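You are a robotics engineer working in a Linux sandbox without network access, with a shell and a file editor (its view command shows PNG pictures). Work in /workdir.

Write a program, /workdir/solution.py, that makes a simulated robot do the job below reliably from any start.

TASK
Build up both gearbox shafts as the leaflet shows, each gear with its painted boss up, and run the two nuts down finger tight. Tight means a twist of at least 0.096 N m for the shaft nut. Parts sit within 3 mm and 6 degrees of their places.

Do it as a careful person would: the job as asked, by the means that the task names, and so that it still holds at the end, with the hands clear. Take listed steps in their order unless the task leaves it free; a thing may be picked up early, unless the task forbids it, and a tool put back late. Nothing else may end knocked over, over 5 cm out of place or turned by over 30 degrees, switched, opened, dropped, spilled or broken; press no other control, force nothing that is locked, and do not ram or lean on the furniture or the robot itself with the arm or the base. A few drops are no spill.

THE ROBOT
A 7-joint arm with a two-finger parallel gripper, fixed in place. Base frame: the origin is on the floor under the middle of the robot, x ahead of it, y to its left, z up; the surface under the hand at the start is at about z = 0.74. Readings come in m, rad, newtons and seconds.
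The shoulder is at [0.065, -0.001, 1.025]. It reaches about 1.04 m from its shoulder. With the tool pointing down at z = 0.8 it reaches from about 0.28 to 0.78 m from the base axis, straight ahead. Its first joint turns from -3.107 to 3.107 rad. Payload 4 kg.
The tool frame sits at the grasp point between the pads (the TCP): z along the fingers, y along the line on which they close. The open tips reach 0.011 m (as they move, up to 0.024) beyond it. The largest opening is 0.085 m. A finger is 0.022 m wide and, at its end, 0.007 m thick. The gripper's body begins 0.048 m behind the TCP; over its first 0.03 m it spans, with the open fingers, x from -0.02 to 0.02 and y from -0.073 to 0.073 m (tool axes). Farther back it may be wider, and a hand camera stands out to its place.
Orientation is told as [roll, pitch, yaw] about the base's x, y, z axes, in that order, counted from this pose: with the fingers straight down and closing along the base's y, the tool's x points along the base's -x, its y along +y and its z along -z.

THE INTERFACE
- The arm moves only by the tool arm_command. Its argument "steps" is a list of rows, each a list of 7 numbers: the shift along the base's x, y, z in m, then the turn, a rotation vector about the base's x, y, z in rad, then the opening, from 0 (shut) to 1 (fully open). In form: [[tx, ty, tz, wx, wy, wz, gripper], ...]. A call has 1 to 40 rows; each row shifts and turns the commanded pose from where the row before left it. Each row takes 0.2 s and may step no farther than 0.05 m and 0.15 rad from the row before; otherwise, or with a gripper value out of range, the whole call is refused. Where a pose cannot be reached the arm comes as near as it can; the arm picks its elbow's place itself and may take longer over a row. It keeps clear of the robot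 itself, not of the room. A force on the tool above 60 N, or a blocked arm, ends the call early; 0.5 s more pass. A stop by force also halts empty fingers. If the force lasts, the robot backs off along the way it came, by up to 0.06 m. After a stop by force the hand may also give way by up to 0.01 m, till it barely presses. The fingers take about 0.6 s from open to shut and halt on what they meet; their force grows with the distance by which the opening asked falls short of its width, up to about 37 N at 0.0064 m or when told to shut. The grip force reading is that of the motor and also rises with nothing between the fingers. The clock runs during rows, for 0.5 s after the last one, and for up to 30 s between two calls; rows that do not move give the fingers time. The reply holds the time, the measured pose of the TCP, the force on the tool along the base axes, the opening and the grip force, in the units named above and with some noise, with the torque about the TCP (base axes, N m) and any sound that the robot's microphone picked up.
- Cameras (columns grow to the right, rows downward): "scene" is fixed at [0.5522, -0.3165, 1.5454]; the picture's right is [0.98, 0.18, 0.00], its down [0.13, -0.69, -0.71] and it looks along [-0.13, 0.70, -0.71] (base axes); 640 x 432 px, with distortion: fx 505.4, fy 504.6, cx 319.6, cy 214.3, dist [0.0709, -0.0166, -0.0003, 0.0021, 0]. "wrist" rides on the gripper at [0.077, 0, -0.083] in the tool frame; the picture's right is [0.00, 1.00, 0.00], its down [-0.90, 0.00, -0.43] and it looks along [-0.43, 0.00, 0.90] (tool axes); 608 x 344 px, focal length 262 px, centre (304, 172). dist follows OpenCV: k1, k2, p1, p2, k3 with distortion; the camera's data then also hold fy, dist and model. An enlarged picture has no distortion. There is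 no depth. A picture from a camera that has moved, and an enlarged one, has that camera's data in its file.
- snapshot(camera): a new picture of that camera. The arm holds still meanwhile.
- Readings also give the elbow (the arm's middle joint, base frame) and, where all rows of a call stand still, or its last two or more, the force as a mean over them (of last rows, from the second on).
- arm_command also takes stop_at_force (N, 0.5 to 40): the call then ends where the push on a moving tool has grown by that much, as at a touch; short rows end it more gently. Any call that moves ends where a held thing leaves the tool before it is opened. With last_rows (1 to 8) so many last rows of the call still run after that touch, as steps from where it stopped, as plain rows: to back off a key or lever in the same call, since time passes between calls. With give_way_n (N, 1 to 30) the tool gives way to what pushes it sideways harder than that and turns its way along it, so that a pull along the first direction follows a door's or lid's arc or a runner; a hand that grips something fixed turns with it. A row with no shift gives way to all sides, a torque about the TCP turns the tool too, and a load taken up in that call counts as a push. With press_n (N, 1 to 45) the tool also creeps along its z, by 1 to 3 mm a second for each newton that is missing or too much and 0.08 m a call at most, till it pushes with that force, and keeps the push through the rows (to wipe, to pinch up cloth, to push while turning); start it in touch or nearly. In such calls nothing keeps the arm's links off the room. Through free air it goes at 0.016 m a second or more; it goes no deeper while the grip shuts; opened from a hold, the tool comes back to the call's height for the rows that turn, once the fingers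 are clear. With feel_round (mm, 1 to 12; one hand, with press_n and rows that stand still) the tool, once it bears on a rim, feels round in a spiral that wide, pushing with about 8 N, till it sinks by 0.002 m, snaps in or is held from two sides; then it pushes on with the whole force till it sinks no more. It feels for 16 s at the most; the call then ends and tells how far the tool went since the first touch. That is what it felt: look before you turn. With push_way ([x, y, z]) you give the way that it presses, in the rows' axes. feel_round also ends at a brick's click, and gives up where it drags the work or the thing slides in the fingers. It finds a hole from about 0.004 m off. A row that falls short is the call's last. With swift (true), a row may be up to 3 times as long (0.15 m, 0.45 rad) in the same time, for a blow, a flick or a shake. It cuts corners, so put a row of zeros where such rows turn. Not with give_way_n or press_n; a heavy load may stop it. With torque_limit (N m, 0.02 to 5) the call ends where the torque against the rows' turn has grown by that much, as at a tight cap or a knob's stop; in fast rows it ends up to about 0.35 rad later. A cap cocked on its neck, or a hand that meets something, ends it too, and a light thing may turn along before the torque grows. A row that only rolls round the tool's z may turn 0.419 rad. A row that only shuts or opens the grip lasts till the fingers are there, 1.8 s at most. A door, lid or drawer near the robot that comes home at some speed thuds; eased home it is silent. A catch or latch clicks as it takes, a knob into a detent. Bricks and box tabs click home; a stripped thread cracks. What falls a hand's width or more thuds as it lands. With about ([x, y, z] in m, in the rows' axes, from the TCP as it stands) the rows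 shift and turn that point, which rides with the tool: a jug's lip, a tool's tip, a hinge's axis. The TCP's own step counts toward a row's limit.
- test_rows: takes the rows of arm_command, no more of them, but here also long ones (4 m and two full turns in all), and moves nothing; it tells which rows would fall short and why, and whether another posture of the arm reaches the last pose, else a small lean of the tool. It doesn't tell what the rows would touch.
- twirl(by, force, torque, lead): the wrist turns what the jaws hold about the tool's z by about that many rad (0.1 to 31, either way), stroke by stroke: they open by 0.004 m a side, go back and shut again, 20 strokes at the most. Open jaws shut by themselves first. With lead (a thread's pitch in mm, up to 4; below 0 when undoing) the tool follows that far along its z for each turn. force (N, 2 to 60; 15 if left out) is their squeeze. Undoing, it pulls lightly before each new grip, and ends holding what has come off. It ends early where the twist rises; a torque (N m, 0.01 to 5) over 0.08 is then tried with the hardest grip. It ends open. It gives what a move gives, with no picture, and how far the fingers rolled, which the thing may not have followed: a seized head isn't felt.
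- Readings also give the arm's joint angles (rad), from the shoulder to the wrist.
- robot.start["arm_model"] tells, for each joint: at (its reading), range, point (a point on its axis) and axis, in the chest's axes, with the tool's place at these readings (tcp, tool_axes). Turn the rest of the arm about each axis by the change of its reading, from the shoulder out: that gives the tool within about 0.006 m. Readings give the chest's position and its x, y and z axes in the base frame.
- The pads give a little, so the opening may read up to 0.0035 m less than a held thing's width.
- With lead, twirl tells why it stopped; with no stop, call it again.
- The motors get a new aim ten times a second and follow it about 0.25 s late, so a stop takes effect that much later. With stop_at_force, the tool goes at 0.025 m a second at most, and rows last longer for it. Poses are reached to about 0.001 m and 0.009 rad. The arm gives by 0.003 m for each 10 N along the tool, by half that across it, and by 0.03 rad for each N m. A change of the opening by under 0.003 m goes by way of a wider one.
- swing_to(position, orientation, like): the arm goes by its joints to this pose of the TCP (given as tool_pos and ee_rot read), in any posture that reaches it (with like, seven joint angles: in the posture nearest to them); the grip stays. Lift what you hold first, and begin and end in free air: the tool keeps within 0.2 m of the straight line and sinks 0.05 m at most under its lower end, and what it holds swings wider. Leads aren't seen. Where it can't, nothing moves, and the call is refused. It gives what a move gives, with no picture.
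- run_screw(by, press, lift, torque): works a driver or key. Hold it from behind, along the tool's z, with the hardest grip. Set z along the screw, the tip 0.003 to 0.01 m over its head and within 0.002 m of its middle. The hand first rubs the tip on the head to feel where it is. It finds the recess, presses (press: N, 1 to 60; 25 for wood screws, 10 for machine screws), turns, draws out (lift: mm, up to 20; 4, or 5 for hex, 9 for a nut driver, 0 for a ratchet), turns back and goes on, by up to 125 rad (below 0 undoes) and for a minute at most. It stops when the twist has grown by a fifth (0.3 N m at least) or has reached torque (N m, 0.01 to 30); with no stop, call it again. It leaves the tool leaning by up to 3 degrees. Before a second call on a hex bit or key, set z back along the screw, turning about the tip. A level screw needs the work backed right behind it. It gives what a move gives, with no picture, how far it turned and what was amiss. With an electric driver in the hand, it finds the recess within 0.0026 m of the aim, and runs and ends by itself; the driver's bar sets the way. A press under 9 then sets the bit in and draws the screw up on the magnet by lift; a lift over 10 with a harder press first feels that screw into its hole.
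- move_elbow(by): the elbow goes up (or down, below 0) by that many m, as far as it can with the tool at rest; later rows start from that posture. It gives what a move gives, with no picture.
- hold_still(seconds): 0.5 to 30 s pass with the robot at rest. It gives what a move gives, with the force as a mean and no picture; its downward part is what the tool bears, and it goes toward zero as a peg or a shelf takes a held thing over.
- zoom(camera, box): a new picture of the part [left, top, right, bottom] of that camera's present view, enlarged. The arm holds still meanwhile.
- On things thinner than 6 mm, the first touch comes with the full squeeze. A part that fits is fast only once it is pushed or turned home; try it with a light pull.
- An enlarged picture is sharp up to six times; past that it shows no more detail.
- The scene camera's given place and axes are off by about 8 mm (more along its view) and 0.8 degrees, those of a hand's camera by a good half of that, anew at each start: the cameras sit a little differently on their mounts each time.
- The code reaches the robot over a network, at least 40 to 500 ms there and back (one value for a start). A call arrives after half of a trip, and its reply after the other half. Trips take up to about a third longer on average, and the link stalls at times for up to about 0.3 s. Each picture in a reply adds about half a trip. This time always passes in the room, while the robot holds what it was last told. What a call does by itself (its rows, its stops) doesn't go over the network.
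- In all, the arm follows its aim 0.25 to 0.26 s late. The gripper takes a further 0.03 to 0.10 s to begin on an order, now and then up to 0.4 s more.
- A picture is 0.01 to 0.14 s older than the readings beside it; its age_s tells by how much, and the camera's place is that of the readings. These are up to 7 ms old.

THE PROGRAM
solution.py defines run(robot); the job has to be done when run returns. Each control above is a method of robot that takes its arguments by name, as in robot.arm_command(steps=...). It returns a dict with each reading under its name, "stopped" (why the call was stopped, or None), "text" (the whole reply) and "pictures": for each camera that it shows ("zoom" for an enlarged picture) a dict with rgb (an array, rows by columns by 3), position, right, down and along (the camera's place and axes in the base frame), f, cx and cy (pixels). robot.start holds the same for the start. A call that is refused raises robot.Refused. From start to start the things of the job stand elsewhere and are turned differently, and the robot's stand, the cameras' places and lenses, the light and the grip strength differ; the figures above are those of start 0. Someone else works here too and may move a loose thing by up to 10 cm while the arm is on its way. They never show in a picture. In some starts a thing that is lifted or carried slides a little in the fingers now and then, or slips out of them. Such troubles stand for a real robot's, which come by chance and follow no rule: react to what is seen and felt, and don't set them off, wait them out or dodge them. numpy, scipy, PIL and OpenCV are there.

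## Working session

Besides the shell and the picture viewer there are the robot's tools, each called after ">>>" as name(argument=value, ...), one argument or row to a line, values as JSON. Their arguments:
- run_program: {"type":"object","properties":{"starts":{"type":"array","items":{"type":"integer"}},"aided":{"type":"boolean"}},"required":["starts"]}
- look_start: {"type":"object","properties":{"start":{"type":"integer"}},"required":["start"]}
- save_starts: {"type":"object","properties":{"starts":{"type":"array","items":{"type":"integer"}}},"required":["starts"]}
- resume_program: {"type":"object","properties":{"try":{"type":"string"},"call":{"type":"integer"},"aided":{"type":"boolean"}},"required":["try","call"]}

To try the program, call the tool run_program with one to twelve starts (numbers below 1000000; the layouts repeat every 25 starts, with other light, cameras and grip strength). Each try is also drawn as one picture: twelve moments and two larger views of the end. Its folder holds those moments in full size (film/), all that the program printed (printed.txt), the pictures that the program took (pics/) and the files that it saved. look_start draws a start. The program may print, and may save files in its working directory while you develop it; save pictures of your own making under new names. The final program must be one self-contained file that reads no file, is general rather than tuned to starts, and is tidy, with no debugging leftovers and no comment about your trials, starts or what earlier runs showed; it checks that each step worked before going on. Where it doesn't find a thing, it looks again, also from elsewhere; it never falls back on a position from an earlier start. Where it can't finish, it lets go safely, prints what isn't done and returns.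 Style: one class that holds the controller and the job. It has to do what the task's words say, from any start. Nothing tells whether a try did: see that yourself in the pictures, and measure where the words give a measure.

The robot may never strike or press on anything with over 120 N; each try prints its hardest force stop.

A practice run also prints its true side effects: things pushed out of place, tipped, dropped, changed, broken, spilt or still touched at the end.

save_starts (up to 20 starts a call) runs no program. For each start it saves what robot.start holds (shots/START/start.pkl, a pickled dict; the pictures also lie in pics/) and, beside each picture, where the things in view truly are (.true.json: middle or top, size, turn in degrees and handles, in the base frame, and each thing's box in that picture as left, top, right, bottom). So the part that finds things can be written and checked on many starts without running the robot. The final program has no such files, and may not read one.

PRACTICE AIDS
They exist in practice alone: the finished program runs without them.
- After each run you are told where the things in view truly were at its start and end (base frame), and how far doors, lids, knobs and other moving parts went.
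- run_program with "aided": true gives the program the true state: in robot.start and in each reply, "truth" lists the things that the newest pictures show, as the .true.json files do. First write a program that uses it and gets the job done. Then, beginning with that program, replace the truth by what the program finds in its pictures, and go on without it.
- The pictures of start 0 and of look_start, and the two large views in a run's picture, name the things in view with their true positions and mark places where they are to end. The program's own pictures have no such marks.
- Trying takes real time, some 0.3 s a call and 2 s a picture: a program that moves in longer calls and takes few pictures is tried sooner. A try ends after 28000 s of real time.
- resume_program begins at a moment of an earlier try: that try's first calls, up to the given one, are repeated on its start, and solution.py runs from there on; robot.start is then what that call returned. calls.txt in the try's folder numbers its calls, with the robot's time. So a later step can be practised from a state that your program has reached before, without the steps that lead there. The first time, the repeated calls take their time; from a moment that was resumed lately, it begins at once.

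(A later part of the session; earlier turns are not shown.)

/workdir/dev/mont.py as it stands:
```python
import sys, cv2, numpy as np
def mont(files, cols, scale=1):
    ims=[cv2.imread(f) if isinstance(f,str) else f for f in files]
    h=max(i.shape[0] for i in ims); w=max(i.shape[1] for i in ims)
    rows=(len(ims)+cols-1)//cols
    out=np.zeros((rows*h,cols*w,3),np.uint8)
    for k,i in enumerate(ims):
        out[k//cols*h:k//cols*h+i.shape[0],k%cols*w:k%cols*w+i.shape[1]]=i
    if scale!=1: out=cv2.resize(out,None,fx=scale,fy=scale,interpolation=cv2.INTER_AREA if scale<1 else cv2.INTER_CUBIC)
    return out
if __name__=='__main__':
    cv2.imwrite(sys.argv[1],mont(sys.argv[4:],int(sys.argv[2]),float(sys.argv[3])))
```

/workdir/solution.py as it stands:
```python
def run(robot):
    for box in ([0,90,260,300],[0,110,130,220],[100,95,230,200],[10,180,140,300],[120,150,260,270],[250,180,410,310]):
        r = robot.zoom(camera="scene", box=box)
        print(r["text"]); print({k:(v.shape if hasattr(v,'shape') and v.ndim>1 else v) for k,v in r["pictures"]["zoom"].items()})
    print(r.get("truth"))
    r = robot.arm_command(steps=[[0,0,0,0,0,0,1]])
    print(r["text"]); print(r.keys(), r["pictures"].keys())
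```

View /workdir/dev/m.png

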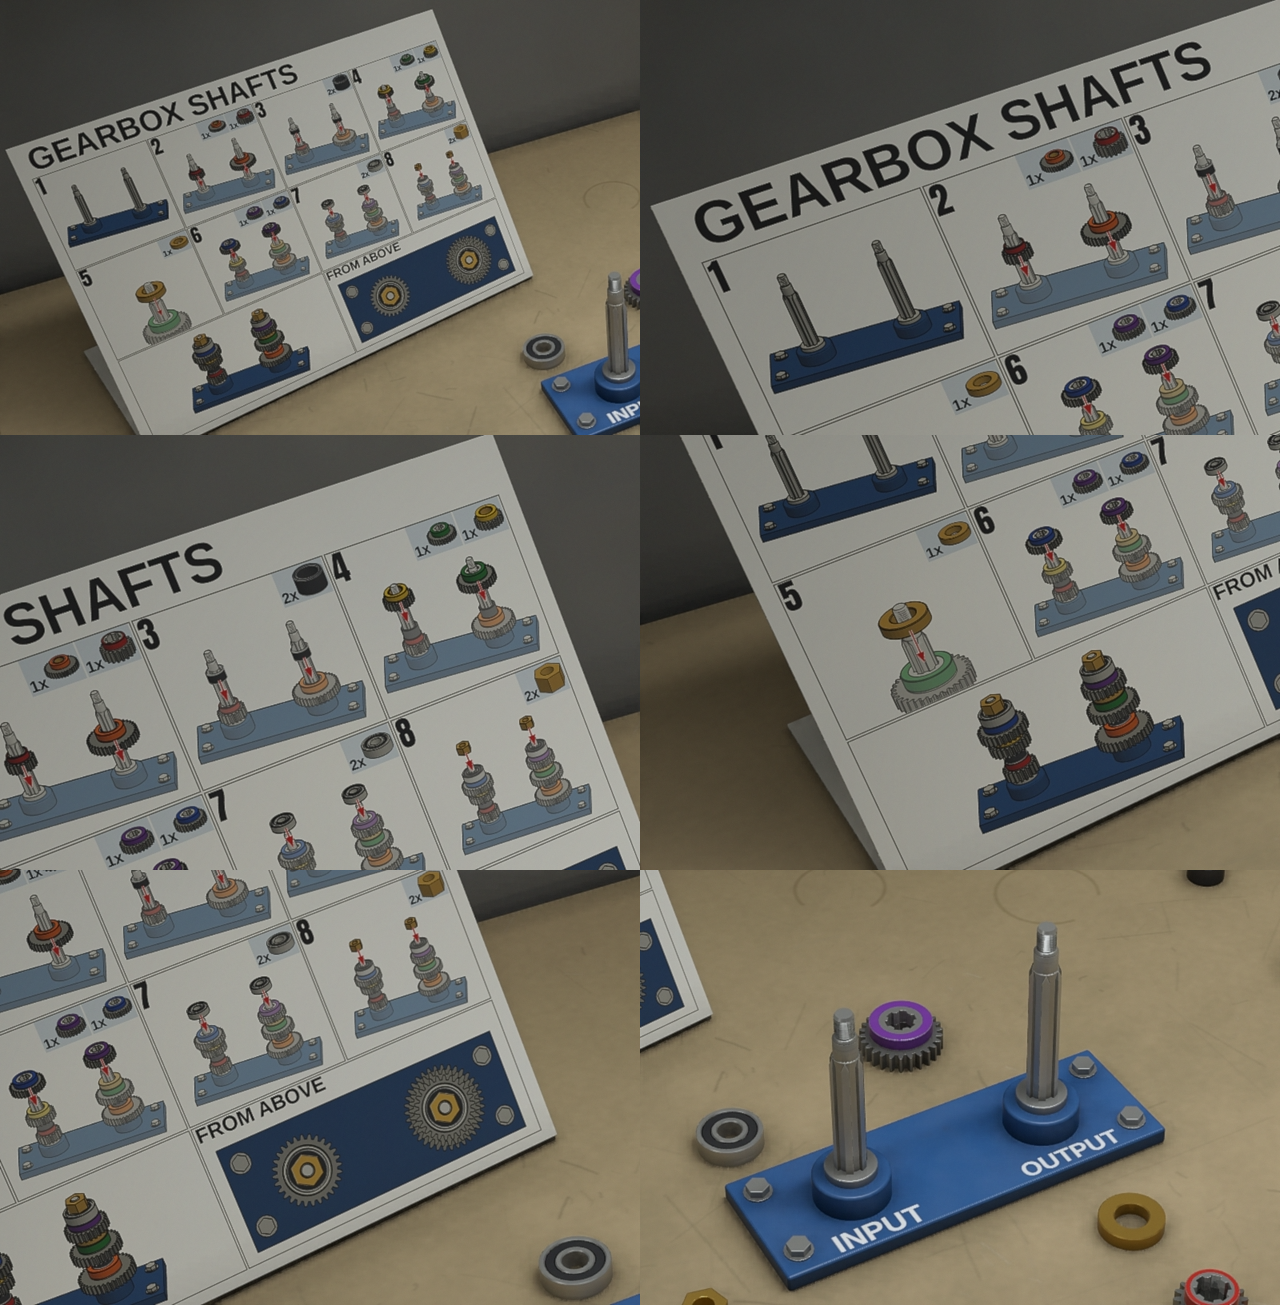

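```bash
cd /workdir; python3 - <<'E'
import pickle, numpy as np
from scipy.spatial.transform import Rotation as Ro
R0=np.diag([-1.,1,-1])
for s in range(12):
    d=pickle.load(open(f'shots/{s}/start.pkl','rb'))
    R=Ro.from_euler('xyz',d['ee_rot']).as_matrix()@R0
    w=d['pictures']['wrist']
    print(s,d['tool_pos'],d['ee_rot'],(R.T@(w['position']-d['tool_pos'])).round(4),(R.T@w['along']).round(4),(R.T@w['right']).round(4),w['f'],w['cx'],w['cy'],w['rgb'].shape,w.get('dist'), d['joint angles'])
    sc=d['pictures']['scene']; print('    ',sc['position'],sc['f'],sc['rgb'].shape, sc.get('model'), d['arm_model']['point'][1], d['chest position'])
E
cat > dev/base.py <<'E'
import pickle, time, os
import numpy as np
from scipy.spatial.transform import Rotation as Ro
R0=np.diag([-1.,1,-1])
def Rz(a): return Ro.from_rotvec([0,0,a]).as_matrix()
def Ry(a): return Ro.from_rotvec([0,a,0]).as_matrix()
class B:
    def __init__(s,robot):
        s.robot=robot; s.r=robot.start; s.grip=1.0; s.log=[]; s.truth=robot.start.get('truth')
    def up(s,r):
        if 'tool_pos' in r: s.r=r
        if r.get('truth'): s.truth=r['truth']
        return r
    @property
    def p(s): return np.array(s.r['tool_pos'])
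    @property
    def R(s): return Ro.from_euler('xyz',s.r['ee_rot']).as_matrix()@R0
    def move(s,p,R=None,grip=None,step=0.04,**kw):
        if grip is not None: s.grip=grip
        d=np.array(p)-s.p
        w=Ro.from_matrix(R@s.R.T).as_rotvec() if R is not None else np.zeros(3)
        n=int(max(1,np.ceil(np.linalg.norm(d)/step),np.ceil(np.linalg.norm(w)/0.14)))
        rows=[list(map(float,[*(d/n),*(w/n),s.grip]))]*n
        while rows:
            r=s.up(s.robot.arm_command(steps=rows[:40],**kw)); rows=rows[40:]
            if r['stopped']: print('stopped',r['stopped']); break
        return r
    def pic(s,tag,box=None,camera='wrist'):
        r=s.robot.zoom(camera=camera,box=box) if box is not None else s.robot.snapshot(camera=camera)
        pic=r['pictures']['zoom' if box is not None else camera]
        s.log.append(dict(tag=tag,pic=pic,p=s.p,R=s.R,truth=r.get('truth'),gap=s.r['finger_gap']))
        return pic
    def save(s):
        pickle.dump(s.log,open('log.pkl','wb'))
def proj(pic,P):
    d=np.asarray(P)-pic['position']
    z=d@pic['along']
    return np.stack([pic['cx']+pic['f']*(d@pic['right'])/z,pic['cy']+pic['f']*(d@pic['down'])/z],-1)
def back(pic,uv,z):
    ray=pic['along']+(uv[0]-pic['cx'])/pic['f']*pic['right']+(uv[1]-pic['cy'])/pic['f']*pic['down']
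    return pic['position']+ray*(z-pic['position'][2])/ray[2]
E
python3 - <<'E'
import sys; sys.path.insert(0,'/workdir/dev')
from base import *
import json
pic={k:np.array(v) for k,v in json.load(open('/workdir/runs/002_start2/pics/006_zoom.json')).items()}
for uv in [(850-640,1165-870),(1043-640,1098-870)]: print(back(pic,uv,0.775))
d=pickle.load(open('/workdir/shots/2/start.pkl','rb'))
for uv in [(997-608,192),(1061-608,192)]: print(back(d['pictures']['wrist'],uv,0.775))
E
```

```text
0 [0.1117, 0.3593, 1.1339] [0.0, 0.0, 0.0] [ 0.0754  0.0002 -0.0828] [-4.308e-01  4.000e-04  9.025e-01] [-0.0014  1.     -0.0012] 262.1 304.0 172.0 (344, 608, 3) None [1.412, 0.115, -0.014, 1.454, 0.002, 1.573, 1.716]
     [ 0.5522 -0.3165  1.5454] 505.4 (432, 640, 3) radial [0.0653, -0.0009, 0.0] [-0.0, -0.0, 1.0249]
1 [0.4481, 0.104, 1.0542] [0.002, -0.002, -0.002] [ 0.0769 -0.0007 -0.0832] [-0.4285  0.0011  0.9036] [ 1.3e-03  1.0e+00 -5.0e-04] 262.1 304.0 172.0 (344, 608, 3) None [-0.44, 0.377, -0.995, 1.548, 0.319, 1.389, 2.56]
     [-0.1828  0.519   1.7463] 436.5 (432, 640, 3) radial [0.0577, -0.0049, 0.0] [0.0001, 0.0001, 1.025]
2 [0.3695, 0.0705, 1.1553] [0.0, 0.0, 0.0] [ 0.076  -0.0011 -0.083 ] [-4.303e-01 -6.000e-04  9.027e-01] [-2.e-04  1.e+00  5.e-04] 262.1 304.0 172.0 (344, 608, 3) None [2.012, -0.38, 1.29, 1.529, 0.368, 1.714, 2.454]
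     [-0.1835  0.7326  1.5446] 574.0 (432, 640, 3) radial [0.0649, 0.0023, 0.0] [0.0001, -0.0001, 1.0249]
3 [0.4595, -0.0181, 1.0809] [0.0, 0.0, 0.0] [ 0.0772  0.0012 -0.0832] [-4.309e-01 -4.000e-04  9.024e-01] [5.e-04 1.e+00 7.e-04] 262.1 304.0 172.0 (344, 608, 3) None [0.908, 0.602, 1.663, 1.534, -0.6, 1.653, -2.424]
     [0.1578 0.5954 1.4891] 505.3 (432, 640, 3) radial [0.0642, -0.0033, 0.0] [0.0, -0.0001, 1.0247]
4 [0.4254, 0.1743, 1.0877] [0.0, 0.0, 0.0] [ 0.0762 -0.0005 -0.083 ] [-0.4308  0.0018  0.9024] [ 4.0e-04  1.0e+00 -1.7e-03] 262.1 304.0 172.0 (344, 608, 3) None [-0.106, 0.304, -0.757, 1.45, 0.208, 1.47, 2.492]
     [ 0.7256 -0.5195  1.4067] 424.6 (432, 640, 3) radial [0.0594, -0.0053, 0.0] [-0.0001, -0.0001, 1.0251]
5 [0.1199, 0.414, 1.1238] [0.0, 0.002, 0.0] [ 0.0777 -0.0002 -0.083 ] [-4.301e-01  6.000e-04  9.027e-01] [-5.e-04  1.e+00 -9.e-04] 262.1 304.0 172.0 (344, 608, 3) None [1.433, 0.25, 0.014, 1.318, -0.005, 1.574, 1.723]
     [ 0.5202 -0.3498  1.5632] 534.3 (432, 640, 3) radial [0.0653, -0.0007, 0.0] [0.0001, 0.0, 1.0246]
6 [0.2625, 0.2694, 1.143] [0.0, 0.0, 0.0] [ 0.0772 -0.0011 -0.0832] [-4.306e-01  3.000e-04  9.026e-01] [ 0.e+00  1.e+00 -3.e-04] 262.1 304.0 172.0 (344, 608, 3) None [0.913, 0.054, -0.009, 1.492, 0.0, 1.595, 2.218]
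     [-0.194   0.599   1.6475] 473.9 (432, 640, 3) radial [0.0643, -0.0033, 0.0] [0.0, -0.0, 1.0246]
7 [0.3787, -0.2736, 1.081] [0.0, 0.0, 0.0] [ 0.0759 -0.0005 -0.083 ] [-0.4293  0.0014  0.9031] [ 2.e-03  1.e+00 -6.e-04] 262.1 304.0 172.0 (344, 608, 3) None [-0.546, 0.258, 0.222, 1.447, -0.058, 1.442, -2.372]
     [0.3391 0.771  1.6084] 434.6 (432, 640, 3) radial [0.0572, -0.0046, 0.0] [-0.0001, -0.0001, 1.025]
8 [0.4934, 0.1683, 1.1108] [0.0, 0.0, 0.0] [ 0.077   0.0009 -0.0831] [-4.301e-01 -6.000e-04  9.028e-01] [-2.e-04  1.e+00  5.e-04] 262.1 304.0 172.0 (344, 608, 3) None [-0.051, 0.452, -0.723, 1.178, 0.293, 1.613, 2.534]
     [-0.2679  0.385   1.4163] 521.4 (432, 640, 3) radial [0.0597, -0.0054, 0.0] [-0.0001, 0.0, 1.025]
9 [0.1443, 0.3475, 1.1183] [0.0, 0.0, 0.0] [ 0.0769 -0.0007 -0.0832] [-4.287e-01 -6.000e-04  9.035e-01] [-4.e-04  1.e+00  4.e-04] 262.1 304.0 172.0 (344, 608, 3) None [1.321, 0.103, -0.009, 1.517, 0.0, 1.522, 1.812]
     [ 0.767  -0.3056  1.6894] 417.0 (432, 640, 3) radial [0.0652, -0.0013, 0.0] [0.0, -0.0002, 1.0248]
10 [0.5005, -0.1531, 1.0677] [0.0, 0.0, 0.0] [ 0.0773 -0.001  -0.0832] [-0.4311  0.0017  0.9024] [ 0.0013  1.     -0.0013] 262.1 304.0 172.0 (344, 608, 3) None [0.154, 0.433, 0.784, 1.34, -0.3, 1.487, -2.534]
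     [0.2736 0.7264 1.5654] 447.9 (432, 640, 3) radial [0.0608, -0.0053, 0.0] [0.0, 0.0, 1.0247]
11 [0.2456, 0.2848, 1.1495] [0.0, 0.0, 0.0] [ 0.0776  0.0008 -0.0831] [-4.291e-01 -5.000e-04  9.033e-01] [-7.e-04  1.e+00  2.e-04] 262.1 304.0 172.0 (344, 608, 3) None [0.958, 0.063, -0.035, 1.463, 0.002, 1.616, 2.149]
     [ 0.7135 -0.7268  1.5364] 491.8 (432, 640, 3) radial [0.0644, -0.0031, 0.0] [-0.0, -0.0001, 1.0247]
[0.5533962  0.37793319 0.775     ]
[0.54963653 0.24869106 0.775     ]
[0.559355  0.2417761 0.775    ]
[0.5593437  0.37176331 0.775     ]
```

```bash
cd /workdir; cat > dev/e1.py <<'E'
def zbox(pic,P,rad):
    uv=proj(pic,P); z=(np.array(P)-pic['position'])@pic['along']; h=max(pic['f']*rad/z,29); w=h*608/344
    l=int(np.clip(uv[0]-w,0,608-2*w)); t=int(np.clip(uv[1]-h,0,344-2*h))
    return [l,t,int(l+2*w),int(t+2*h)]
def run(robot):
    print(os.getcwd(), os.listdir('.'), os.path.exists('/workdir/dev/base.py'))
    b=B(robot)
    b.move([0.56,0.245,1.0],R0)
    print(b.r['text'])
    p=b.pic('a'); 
    b.pic('a',zbox(p,[0.556,0.245,0.84],0.05))
    b.move([0.556+0.077,0.245,0.95],R0)
    print(b.r['text'])
    p=b.pic('b'); 
    b.pic('b',zbox(p,[0.556,0.245,0.89],0.015))
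    b.move([0.45,0.245,0.95],R0)
    b.move([0.45,0.245,0.88],Ry(-0.6)@R0)
    print(b.r['text'])
    p=b.pic('c'); 
    b.pic('c',zbox(p,[0.556,0.245,0.88],0.025))
    b.pic('c',zbox(p,[0.556,0.245,0.78],0.03))
    b.pic('c',zbox(p,[0.556,0.375,0.87],0.025))
    b.move([0.45,0.245,0.97],R0)
    T=robot.start['truth']
    seen=set()
    for t in T:
        if t['name'] in seen: continue
        seen.add(t['name'])
        c=np.array(t['centre'])
        b.move([b.p[0],b.p[1],0.97],R0)
        b.move([c[0]+0.03,c[1],0.97],R0)
        p=b.pic(t['name'])
        b.pic(t['name'],zbox(p,c,0.6*t['size'][0]))
    b.save()
E
cat dev/base.py dev/e1.py > solution.py
```

```text
(no output)
```

>>> run_program(
  starts=[2],
  aided=true,
)

```text
start 2: the program ran to its end; ended at 46 s after 53 calls; force stops 0; side effects: none; picture: runs/003_start2/film.png
truly, at the start (base frame, m): red marked gear middle [0.387, 0.241, 0.752], turned 132.0 degrees; black spacer sleeve middle [0.406, 0.413, 0.748], turned 169.0 degrees; yellow marked gear middle [0.568, 0.658, 0.751], turned -82.0 degrees; blue marked gear middle [0.445, 0.557, 0.751], turned 58.0 degrees; sealed bearing middle [0.652, 0.416, 0.746], turned -105.0 degrees; orange marked gear middle [0.607, -0.026, 0.752], turned -67.0 degrees; black spacer sleeve middle [0.748, -0.013, 0.748], turned 151.0 degrees; green marked gear middle [0.396, -0.101, 0.752], turned 58.0 degrees; bronze thrust ring middle [0.468, 0.239, 0.745], turned 30.0 degrees; purple marked gear middle [0.685, 0.277, 0.751], turned 82.0 degrees; sealed bearing middle [0.425, -0.009, 0.746], turned -145.0 degrees; shaft nut middle [0.383, 0.099, 0.747], turned 142.0 degrees; shaft nut middle [0.523, 0.49, 0.747], turned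 -72.0 degrees
truly, at the end (base frame, m): red marked gear middle [0.387, 0.241, 0.752], turned 132.0 degrees; black spacer sleeve middle [0.406, 0.413, 0.748], turned 169.0 degrees; yellow marked gear middle [0.568, 0.658, 0.751], turned -82.0 degrees; blue marked gear middle [0.445, 0.557, 0.751], turned 58.0 degrees; sealed bearing middle [0.652, 0.416, 0.746], turned -105.0 degrees; orange marked gear middle [0.607, -0.026, 0.752], turned -67.0 degrees; black spacer sleeve middle [0.748, -0.013, 0.748], turned 151.0 degrees; green marked gear middle [0.396, -0.101, 0.752], turned 58.0 degrees; bronze thrust ring middle [0.468, 0.239, 0.745], turned 30.0 degrees; purple marked gear middle [0.685, 0.277, 0.751], turned 82.0 degrees; sealed bearing middle [0.425, -0.009, 0.746], turned -145.0 degrees; shaft nut middle [0.383, 0.099, 0.747], turned 142.0 degrees; shaft nut middle [0.523, 0.49, 0.747], turned -72.0 degrees
/workdir/runs/003_start2 ['.link', 'solution.py', 'printed.txt', 'pics'] True
clock: 2.2
tool_pos: [0.5595, 0.2438, 1.0007]
ee_rot: [-0.002, 0.003, 0.0]
wrist_force: [-0.2, 0.3, 0.5]
wrist_torque: [-0.03, -0.05, 0.0]
finger_gap: 0.0852
finger_force: 0.1
joint angles: [3.067, -0.859, 1.963, 1.145, 0.773, 1.58, 2.218]
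elbow: [0.3763, -0.0119, 1.3048]
joints allow a turn about the tool's z of: [5.236, -1.047]
chest position: [0.0001, -0.0001, 1.0249]
chest axes: [[1.0, 0.0001, 0.0], [-0.0001, 1.0, 0.0], [0.0, 0.0, 1.0]]
clock: 4.2
tool_pos: [0.5977, 0.2426, 0.9753]
ee_rot: [0.002, 0.0, 0.0]
wrist_force: [0.0, -0.8, 0.0]
wrist_torque: [-0.02, 0.02, -0.01]
finger_gap: 0.0852
finger_force: 0.0
joint angles: [3.061, -1.124, 1.576, 1.045, 1.176, 1.784, 2.133]
elbow: [0.4402, -0.0177, 1.2122]
out of reach, approached as far as the arm can: row 2 (row 2: joint 1 at its end (1 is at the shoulder); short by 0.014 m and 0.0 rad)
joints allow a turn about the tool's z of: [5.061, -0.873]
chest position: [0.0001, -0.0001, 1.0249]
chest axes: [[1.0, 0.0, 0.0], [0.0, 1.0, 0.0], [0.0, 0.0, 1.0]]
clock: 8.3
tool_pos: [0.4519, 0.2445, 0.8811]
ee_rot: [0.009, -0.597, -0.007]
wrist_force: [0.3, -0.8, 0.5]
wrist_torque: [-0.02, -0.01, 0.03]
finger_gap: 0.0852
finger_force: 0.0
joint angles: [3.063, -0.991, 1.682, 2.232, 1.682, 1.454, 0.962]
elbow: [0.4102, -0.0142, 1.2618]
joints allow a turn about the tool's z of: [0.0, 0.0]
chest position: [0.0001, -0.0001, 1.0249]
chest axes: [[1.0, 0.0, 0.0], [0.0, 1.0, 0.0], [0.0, 0.0, 1.0]]
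```

```bash
cd /workdir; cat > dev/showlog.py <<'E'
import sys,pickle,cv2,numpy as np
sys.path.insert(0,'/workdir/dev')
from mont import mont
L=pickle.load(open(sys.argv[1]+'/log.pkl','rb'))
idx=eval(sys.argv[2]); cols=int(sys.argv[3]); sc=float(sys.argv[4]) if len(sys.argv)>4 else 1
ims=[]
for i in idx:
    im=cv2.cvtColor(L[i]['pic']['rgb'],cv2.COLOR_RGB2BGR)
    cv2.putText(im,f"{i} {L[i]['tag']} f={L[i]['pic']['f']:.0f}",(4,14),0,0.5,(0,255,255),1)
    ims.append(im)
cv2.imwrite('/workdir/dev/m.png',mont(ims,cols,sc))
E
python3 dev/showlog.py runs/003_start2 "range(8)" 2; python3 - <<'E'
import pickle,numpy as np
L=pickle.load(open('/workdir/runs/003_start2/log.pkl','rb'))
for l in L:
    w=l['pic'];R=l['R']
    print(l['tag'],l['p'],(R.T@(w['position']-l['p'])).round(4),(R.T@w['along']).round(4),(R.T@w['right']).round(4),w['f'],w['cx'],w['cy'],w['rgb'].shape)
E
```

```text
a [0.5595 0.2438 1.0007] [ 0.076  -0.0014 -0.0828] [-4.323e-01  4.000e-04  9.018e-01] [-5.e-04  1.e+00 -7.e-04] 262.1 304.0 172.0 (344, 608, 3)
a [0.5595 0.2438 1.0007] [ 0.0762 -0.0016 -0.0831] [-0.4334  0.0014  0.9012] [-4.0e-04  1.0e+00 -1.7e-03] 866.1 297.4 310.8 (344, 608, 3)
b [0.5977 0.2426 0.9753] [ 0.0765 -0.0008 -0.0828] [-0.4304 -0.0017  0.9026] [-4.0e-04  1.0e+00  1.8e-03] 262.1 304.0 172.0 (344, 608, 3)
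b [0.5977 0.2426 0.9753] [ 0.0766 -0.0008 -0.0828] [-0.4305 -0.0019  0.9025] [-2.e-04  1.e+00  2.e-03] 1554.6 274.3 557.5 (344, 608, 3)
c [0.4519 0.2445 0.8811] [ 0.0763 -0.0006 -0.0823] [-4.295e-01 -6.000e-04  9.031e-01] [6.e-04 1.e+00 1.e-03] 262.1 304.0 172.0 (344, 608, 3)
c [0.4519 0.2445 0.8811] [ 0.0762 -0.0006 -0.0824] [-4.293e-01 -7.000e-04  9.032e-01] [5.e-04 1.e+00 1.e-03] 1362.1 296.2 -410.0 (344, 608, 3)
c [0.4519 0.2445 0.8811] [ 0.0762 -0.0006 -0.0825] [-4.293e-01 -8.000e-04  9.032e-01] [4.0e-04 1.0e+00 1.1e-03] 1422.9 304.0 180.1 (344, 608, 3)
c [0.4519 0.2445 0.8811] [ 0.0762 -0.0006 -0.0825] [-4.293e-01 -8.000e-04  9.032e-01] [5.0e-04 1.0e+00 1.2e-03] 1398.0 -597.3 -345.3 (344, 608, 3)
red marked gear [0.4157 0.2393 0.9705] [ 0.0761  0.     -0.0832] [-0.4288 -0.0011  0.9033] [-0.      1.      0.0012] 262.1 304.0 172.0 (344, 608, 3)
red marked gear [0.4157 0.2393 0.9705] [ 0.076   0.     -0.0832] [-0.4277 -0.0011  0.9039] [2.0e-04 1.0e+00 1.3e-03] 1554.6 298.1 640.6 (344, 608, 3)
black spacer sleeve [0.4253 0.2982 0.9706] [ 0.0756 -0.0013 -0.0829] [-0.4306  0.0013  0.9026] [-7.0e-04  1.0e+00 -1.7e-03] 262.1 304.0 172.0 (344, 608, 3)
black spacer sleeve [0.4253 0.2982 0.9706] [ 0.0756 -0.0015 -0.0828] [-0.4305  0.0019  0.9026] [-8.0e-04  1.0e+00 -2.4e-03] 1554.6 -295.0 593.1 (344, 608, 3)
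yellow marked gear [0.4256 0.2987 0.9699] [ 0.0759 -0.0004 -0.0832] [-0.4296 -0.0017  0.903 ] [-2.0e-04  1.0e+00  1.8e-03] 262.1 304.0 172.0 (344, 608, 3)
yellow marked gear [0.4256 0.2987 0.9699] [ 0.0759 -0.0004 -0.0831] [-0.4295 -0.0017  0.903 ] [-1.0e-04  1.0e+00  1.9e-03] 1554.6 -1190.6 -106.8 (344, 608, 3)
blue marked gear [0.4256 0.2988 0.9697] [ 0.0759 -0.0005 -0.0833] [-0.4296 -0.0017  0.903 ] [-1.0e-04  1.0e+00  1.9e-03] 262.1 304.0 172.0 (344, 608, 3)
blue marked gear [0.4256 0.2988 0.9697] [ 0.0759 -0.0005 -0.0833] [-0.4295 -0.0017  0.903 ] [-1.0e-04  1.0e+00  1.9e-03] 1532.4 -947.1 388.3 (344, 608, 3)
sealed bearing [0.4263 0.2985 0.969 ] [ 0.0759 -0.0008 -0.0831] [-0.4297 -0.0011  0.9029] [7.0e-04 1.0e+00 1.5e-03] 262.1 304.0 172.0 (344, 608, 3)
sealed bearing [0.4263 0.2985 0.969 ] [ 0.076  -0.0008 -0.0832] [-0.4299 -0.0013  0.9029] [7.0e-04 1.0e+00 1.6e-03] 1554.6 -146.8 -355.9 (344, 608, 3)
orange marked gear [ 0.6337 -0.0259  0.9711] [ 0.0761 -0.001  -0.0829] [-0.4301 -0.0022  0.9028] [7.0e-04 1.0e+00 2.7e-03] 262.1 304.0 172.0 (344, 608, 3)
orange marked gear [ 0.6337 -0.0259  0.9711] [ 0.0762 -0.0007 -0.083 ] [-0.4307 -0.0024  0.9025] [0.001  1.     0.0031] 1163.3 297.3 511.5 (344, 608, 3)
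green marked gear [ 0.4266 -0.1021  0.9697] [ 0.0757 -0.0006 -0.0832] [-4.285e-01 -5.000e-04  9.036e-01] [-6.e-04  1.e+00  2.e-04] 262.1 304.0 172.0 (344, 608, 3)
green marked gear [ 0.4266 -0.1021  0.9697] [ 0.0755 -0.0005 -0.0832] [-4.280e-01 -6.000e-04  9.038e-01] [-7.e-04  1.e+00  2.e-04] 1285.2 299.1 564.3 (344, 608, 3)
bronze thrust ring [0.4986 0.2386 0.9706] [ 0.0759 -0.0005 -0.0834] [-4.304e-01 -6.000e-04  9.026e-01] [-8.e-04  1.e+00  2.e-04] 262.1 304.0 172.0 (344, 608, 3)
bronze thrust ring [0.4986 0.2386 0.9706] [ 0.0759 -0.0005 -0.0833] [-4.303e-01 -7.000e-04  9.027e-01] [-8.e-04  1.e+00  4.e-04] 1554.6 304.0 652.4 (344, 608, 3)
purple marked gear [0.582  0.253  0.9688] [ 0.0761 -0.0007 -0.0834] [-4.302e-01 -4.000e-04  9.028e-01] [4.e-04 1.e+00 7.e-04] 262.1 304.0 172.0 (344, 608, 3)
purple marked gear [0.582  0.253  0.9688] [ 0.0762 -0.0007 -0.0834] [-4.302e-01 -3.000e-04  9.028e-01] [4.e-04 1.e+00 6.e-04] 1554.6 197.2 35.6 (344, 608, 3)
shaft nut [0.4098 0.1    0.9688] [ 0.0758 -0.0003 -0.0829] [-0.4282 -0.0016  0.9036] [-1.0e-04  1.0e+00  1.8e-03] 262.1 304.0 172.0 (344, 608, 3)
shaft nut [0.4098 0.1    0.9688] [ 0.0756 -0.0001 -0.0829] [-0.4275 -0.0017  0.9039] [1.e-04 1.e+00 2.e-03] 1554.6 298.1 628.7 (344, 608, 3)
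```

View /workdir/dev/m.png

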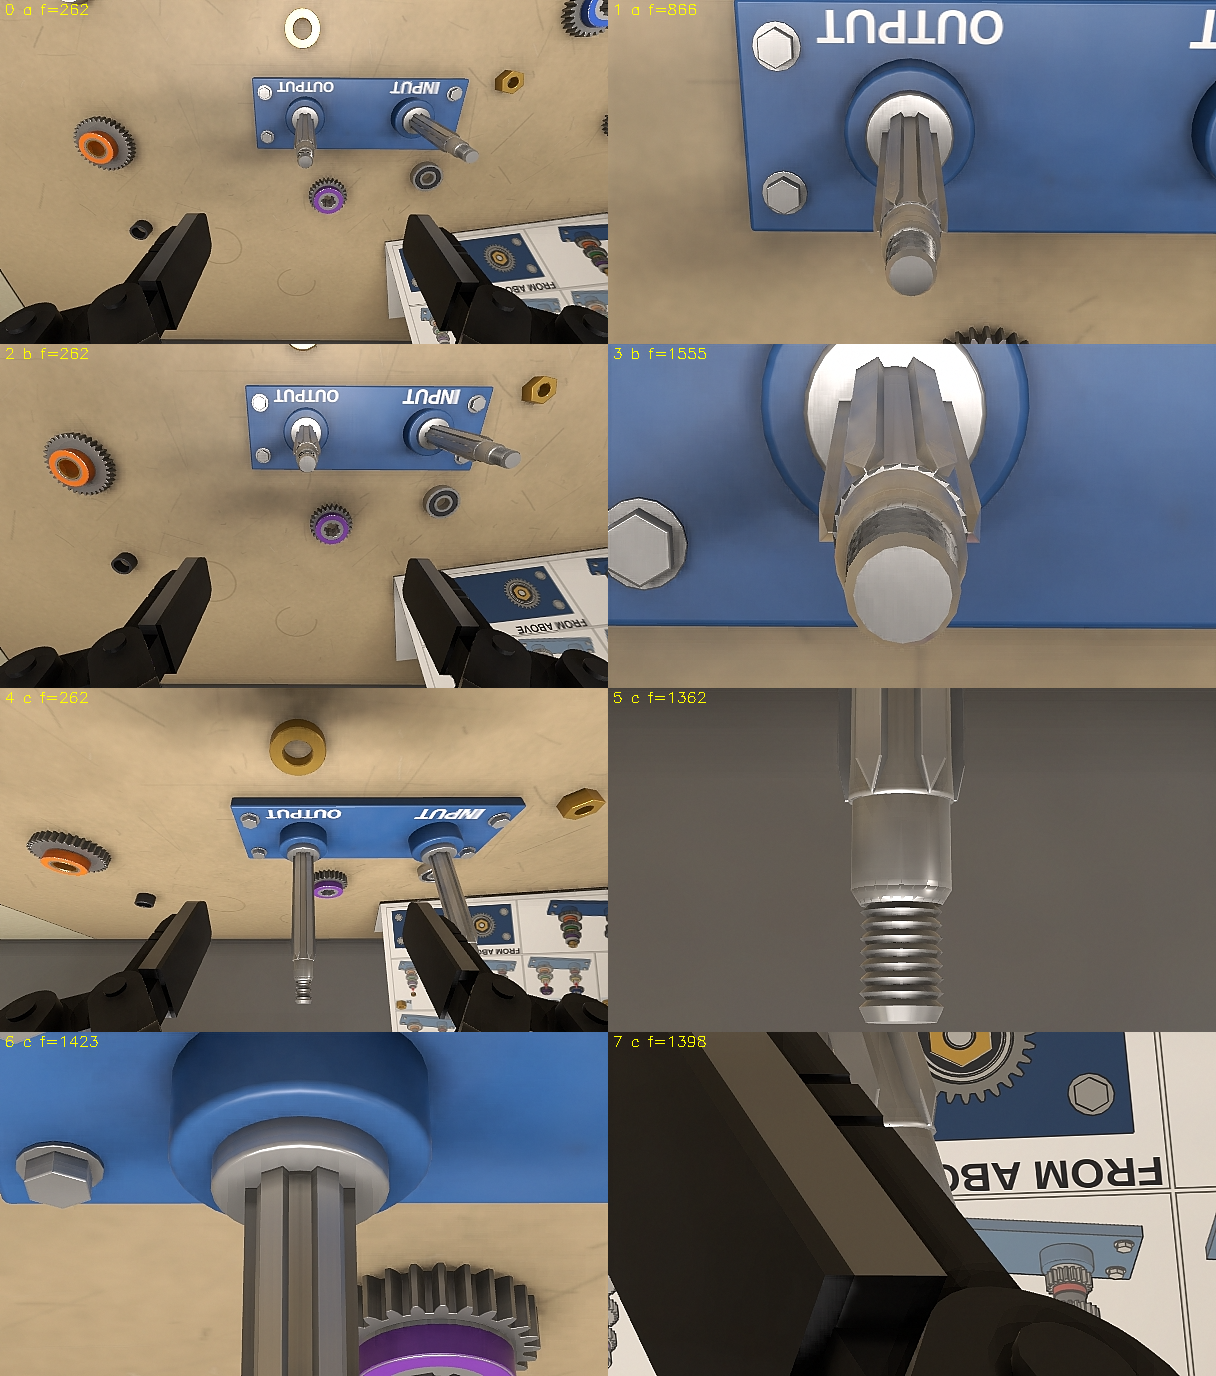

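```bash
cd /workdir; python3 dev/showlog.py runs/003_start2 "[9,11,15,17,19,21,23,25,27]" 3
```

```text
(no output)
```

View /workdir/dev/m.png

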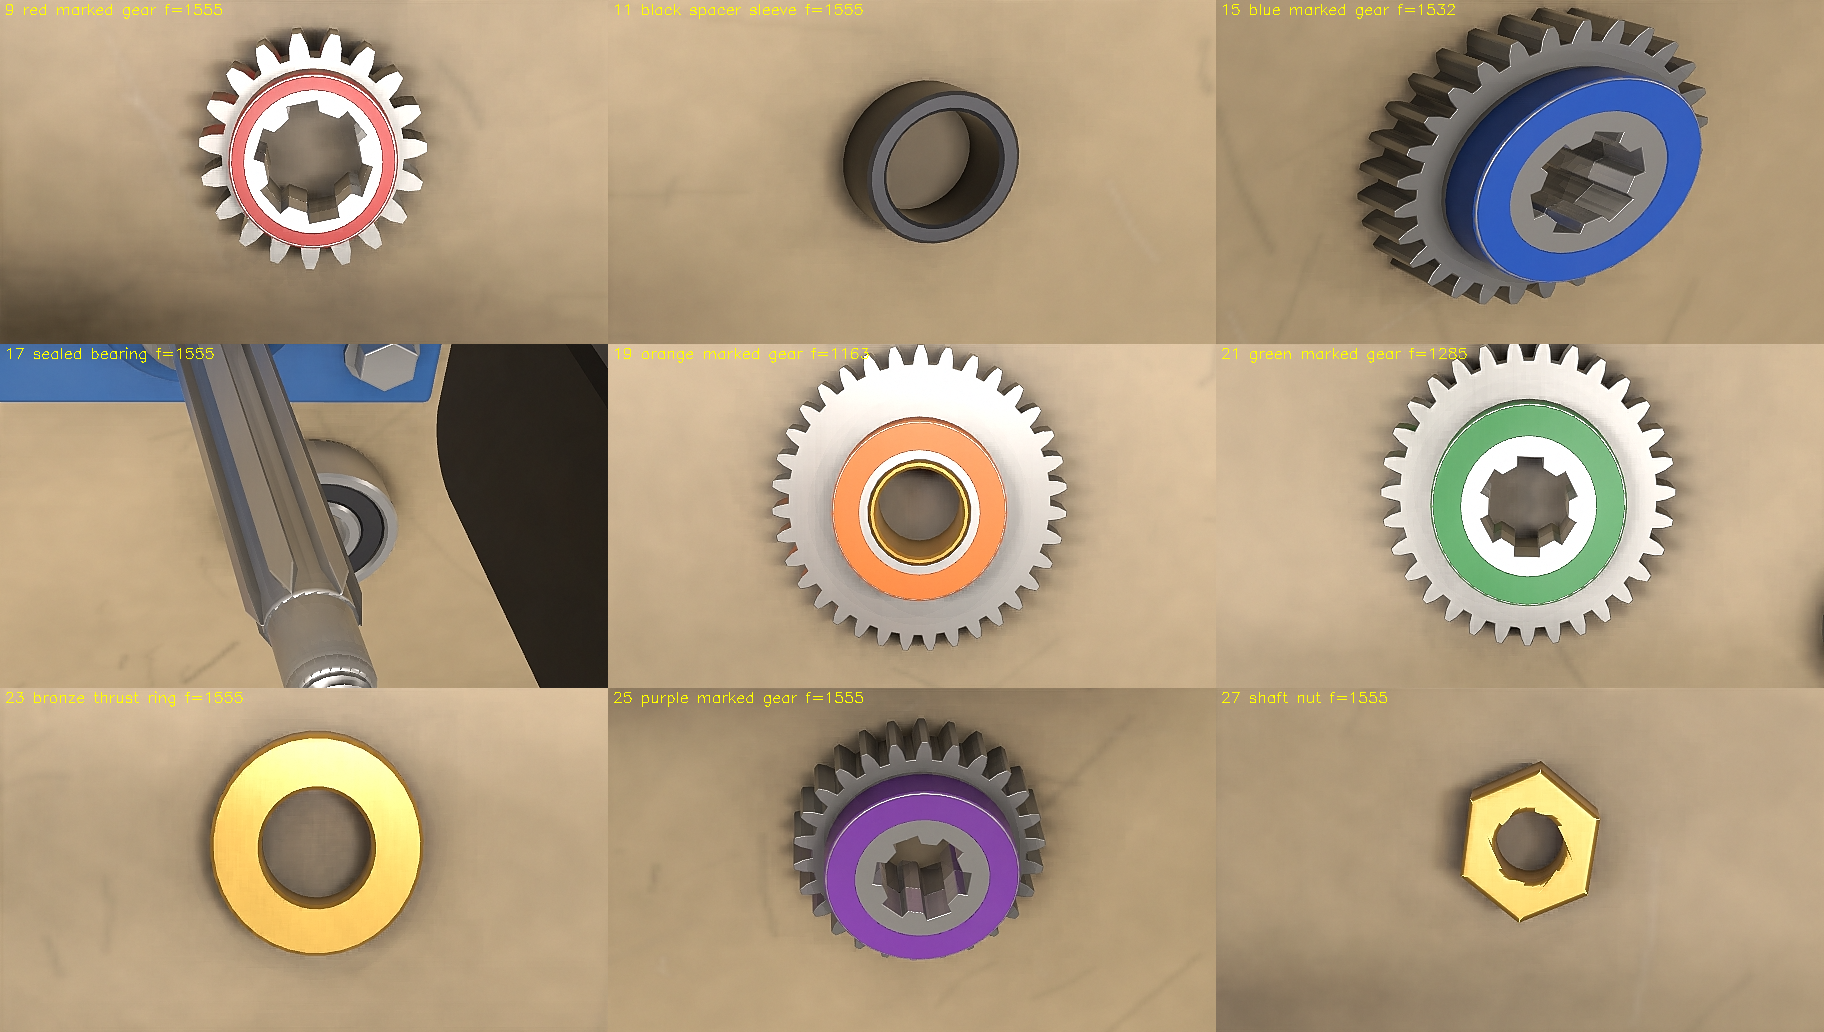

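```bash
cd /workdir; cat > dev/lay.py <<'E'
import sys,pickle,json,cv2
sys.path.insert(0,'/workdir/dev')
from base import *
from mont import mont
ims=[]
for s in range(12):
    d=pickle.load(open(f'shots/{s}/start.pkl','rb'))
    T={}
    for c in ('scene','wrist'):
        for th in json.load(open(f'/workdir/shots/{s}/pics/000_{c}.true.json'))['things']: T[tuple(th['centre'])]=th
    P=np.array(list(T)); sz=np.array([max(t['size'][:2])/2 for t in T.values()])
    r=np.hypot(P[:,0]-0.06,P[:,1]); D=np.linalg.norm(P[:,None,:2]-P[None,:,:2],axis=2)-sz[:,None]-sz[None]+np.eye(len(P))
    print(s,'r',r.min().round(3),np.sort(r)[-3:].round(3),'az',np.arctan2(P[:,1],P[:,0]-.06).min().round(2),np.arctan2(P[:,1],P[:,0]-.06).max().round(2),'gap',D.min().round(3),P[:,2].min(), max(t['tilt'] for t in T.values()))
    pic=d['pictures']['scene']
    X,Y=np.meshgrid(np.arange(-0.2,1.1,0.0025),np.arange(1.0,-0.4,-0.0025))
    Q=np.stack([X,Y,np.full_like(X,0.745)],-1)-pic['position']
    z=Q@pic['along']; x=Q@pic['right']/z; y=Q@pic['down']/z; r2=x*x+y*y; k=pic['dist']; f=1+k[0]*r2+k[1]*r2*r2
    u=pic['cx']+pic['f']*x*f; v=pic['cy']+pic['fy']*y*f; u[(r2>1.5)|(z<0)]=-5
    im=cv2.remap(pic['rgb'][...,::-1].copy(),u.astype('f4'),v.astype('f4'),cv2.INTER_LINEAR)
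    for p in P: cv2.circle(im,(int((p[0]+0.2)/0.0025),int((1-p[1])/0.0025)),2,(255,0,255),-1)
    cv2.circle(im,(int(0.26/0.0025),400),int(0.73/0.0025),(0,255,0),1)
    ims.append(im)
cv2.imwrite('dev/m.png',mont(ims,4,0.9))
E
python3 dev/lay.py
```

```text
0 r 0.362 [0.625 0.787 0.819] az 0.22 1.56 gap 0.031 0.745 0
1 r 0.399 [0.679 0.685 0.692] az -0.02 1.6 gap 0.042 0.745 0
2 r 0.338 [0.688 0.724 0.831] az -0.29 0.97 gap 0.041 0.745 0
3 r 0.356 [0.67  0.768 0.768] az -0.79 0.55 gap 0.037 0.745 0
4 r 0.374 [0.647 0.675 0.754] az -0.15 1.26 gap 0.032 0.745 0
5 r 0.395 [0.669 0.733 0.8  ] az 0.27 1.36 gap 0.04 0.745 0
6 r 0.357 [0.654 0.765 0.822] az 0.07 1.48 gap 0.039 0.745 0
7 r 0.426 [0.697 0.763 0.778] az -0.51 0.73 gap 0.04 0.745 0
8 r 0.411 [0.707 0.717 0.744] az 0.0 1.12 gap 0.021 0.745 0
9 r 0.399 [0.696 0.795 0.798] az 0.07 1.32 gap 0.037 0.745 0
10 r 0.43 [0.697 0.698 0.744] az -0.76 0.81 gap 0.038 0.745 0
11 r 0.342 [0.674 0.828 0.872] az -0.14 1.05 gap 0.038 0.745 0
```

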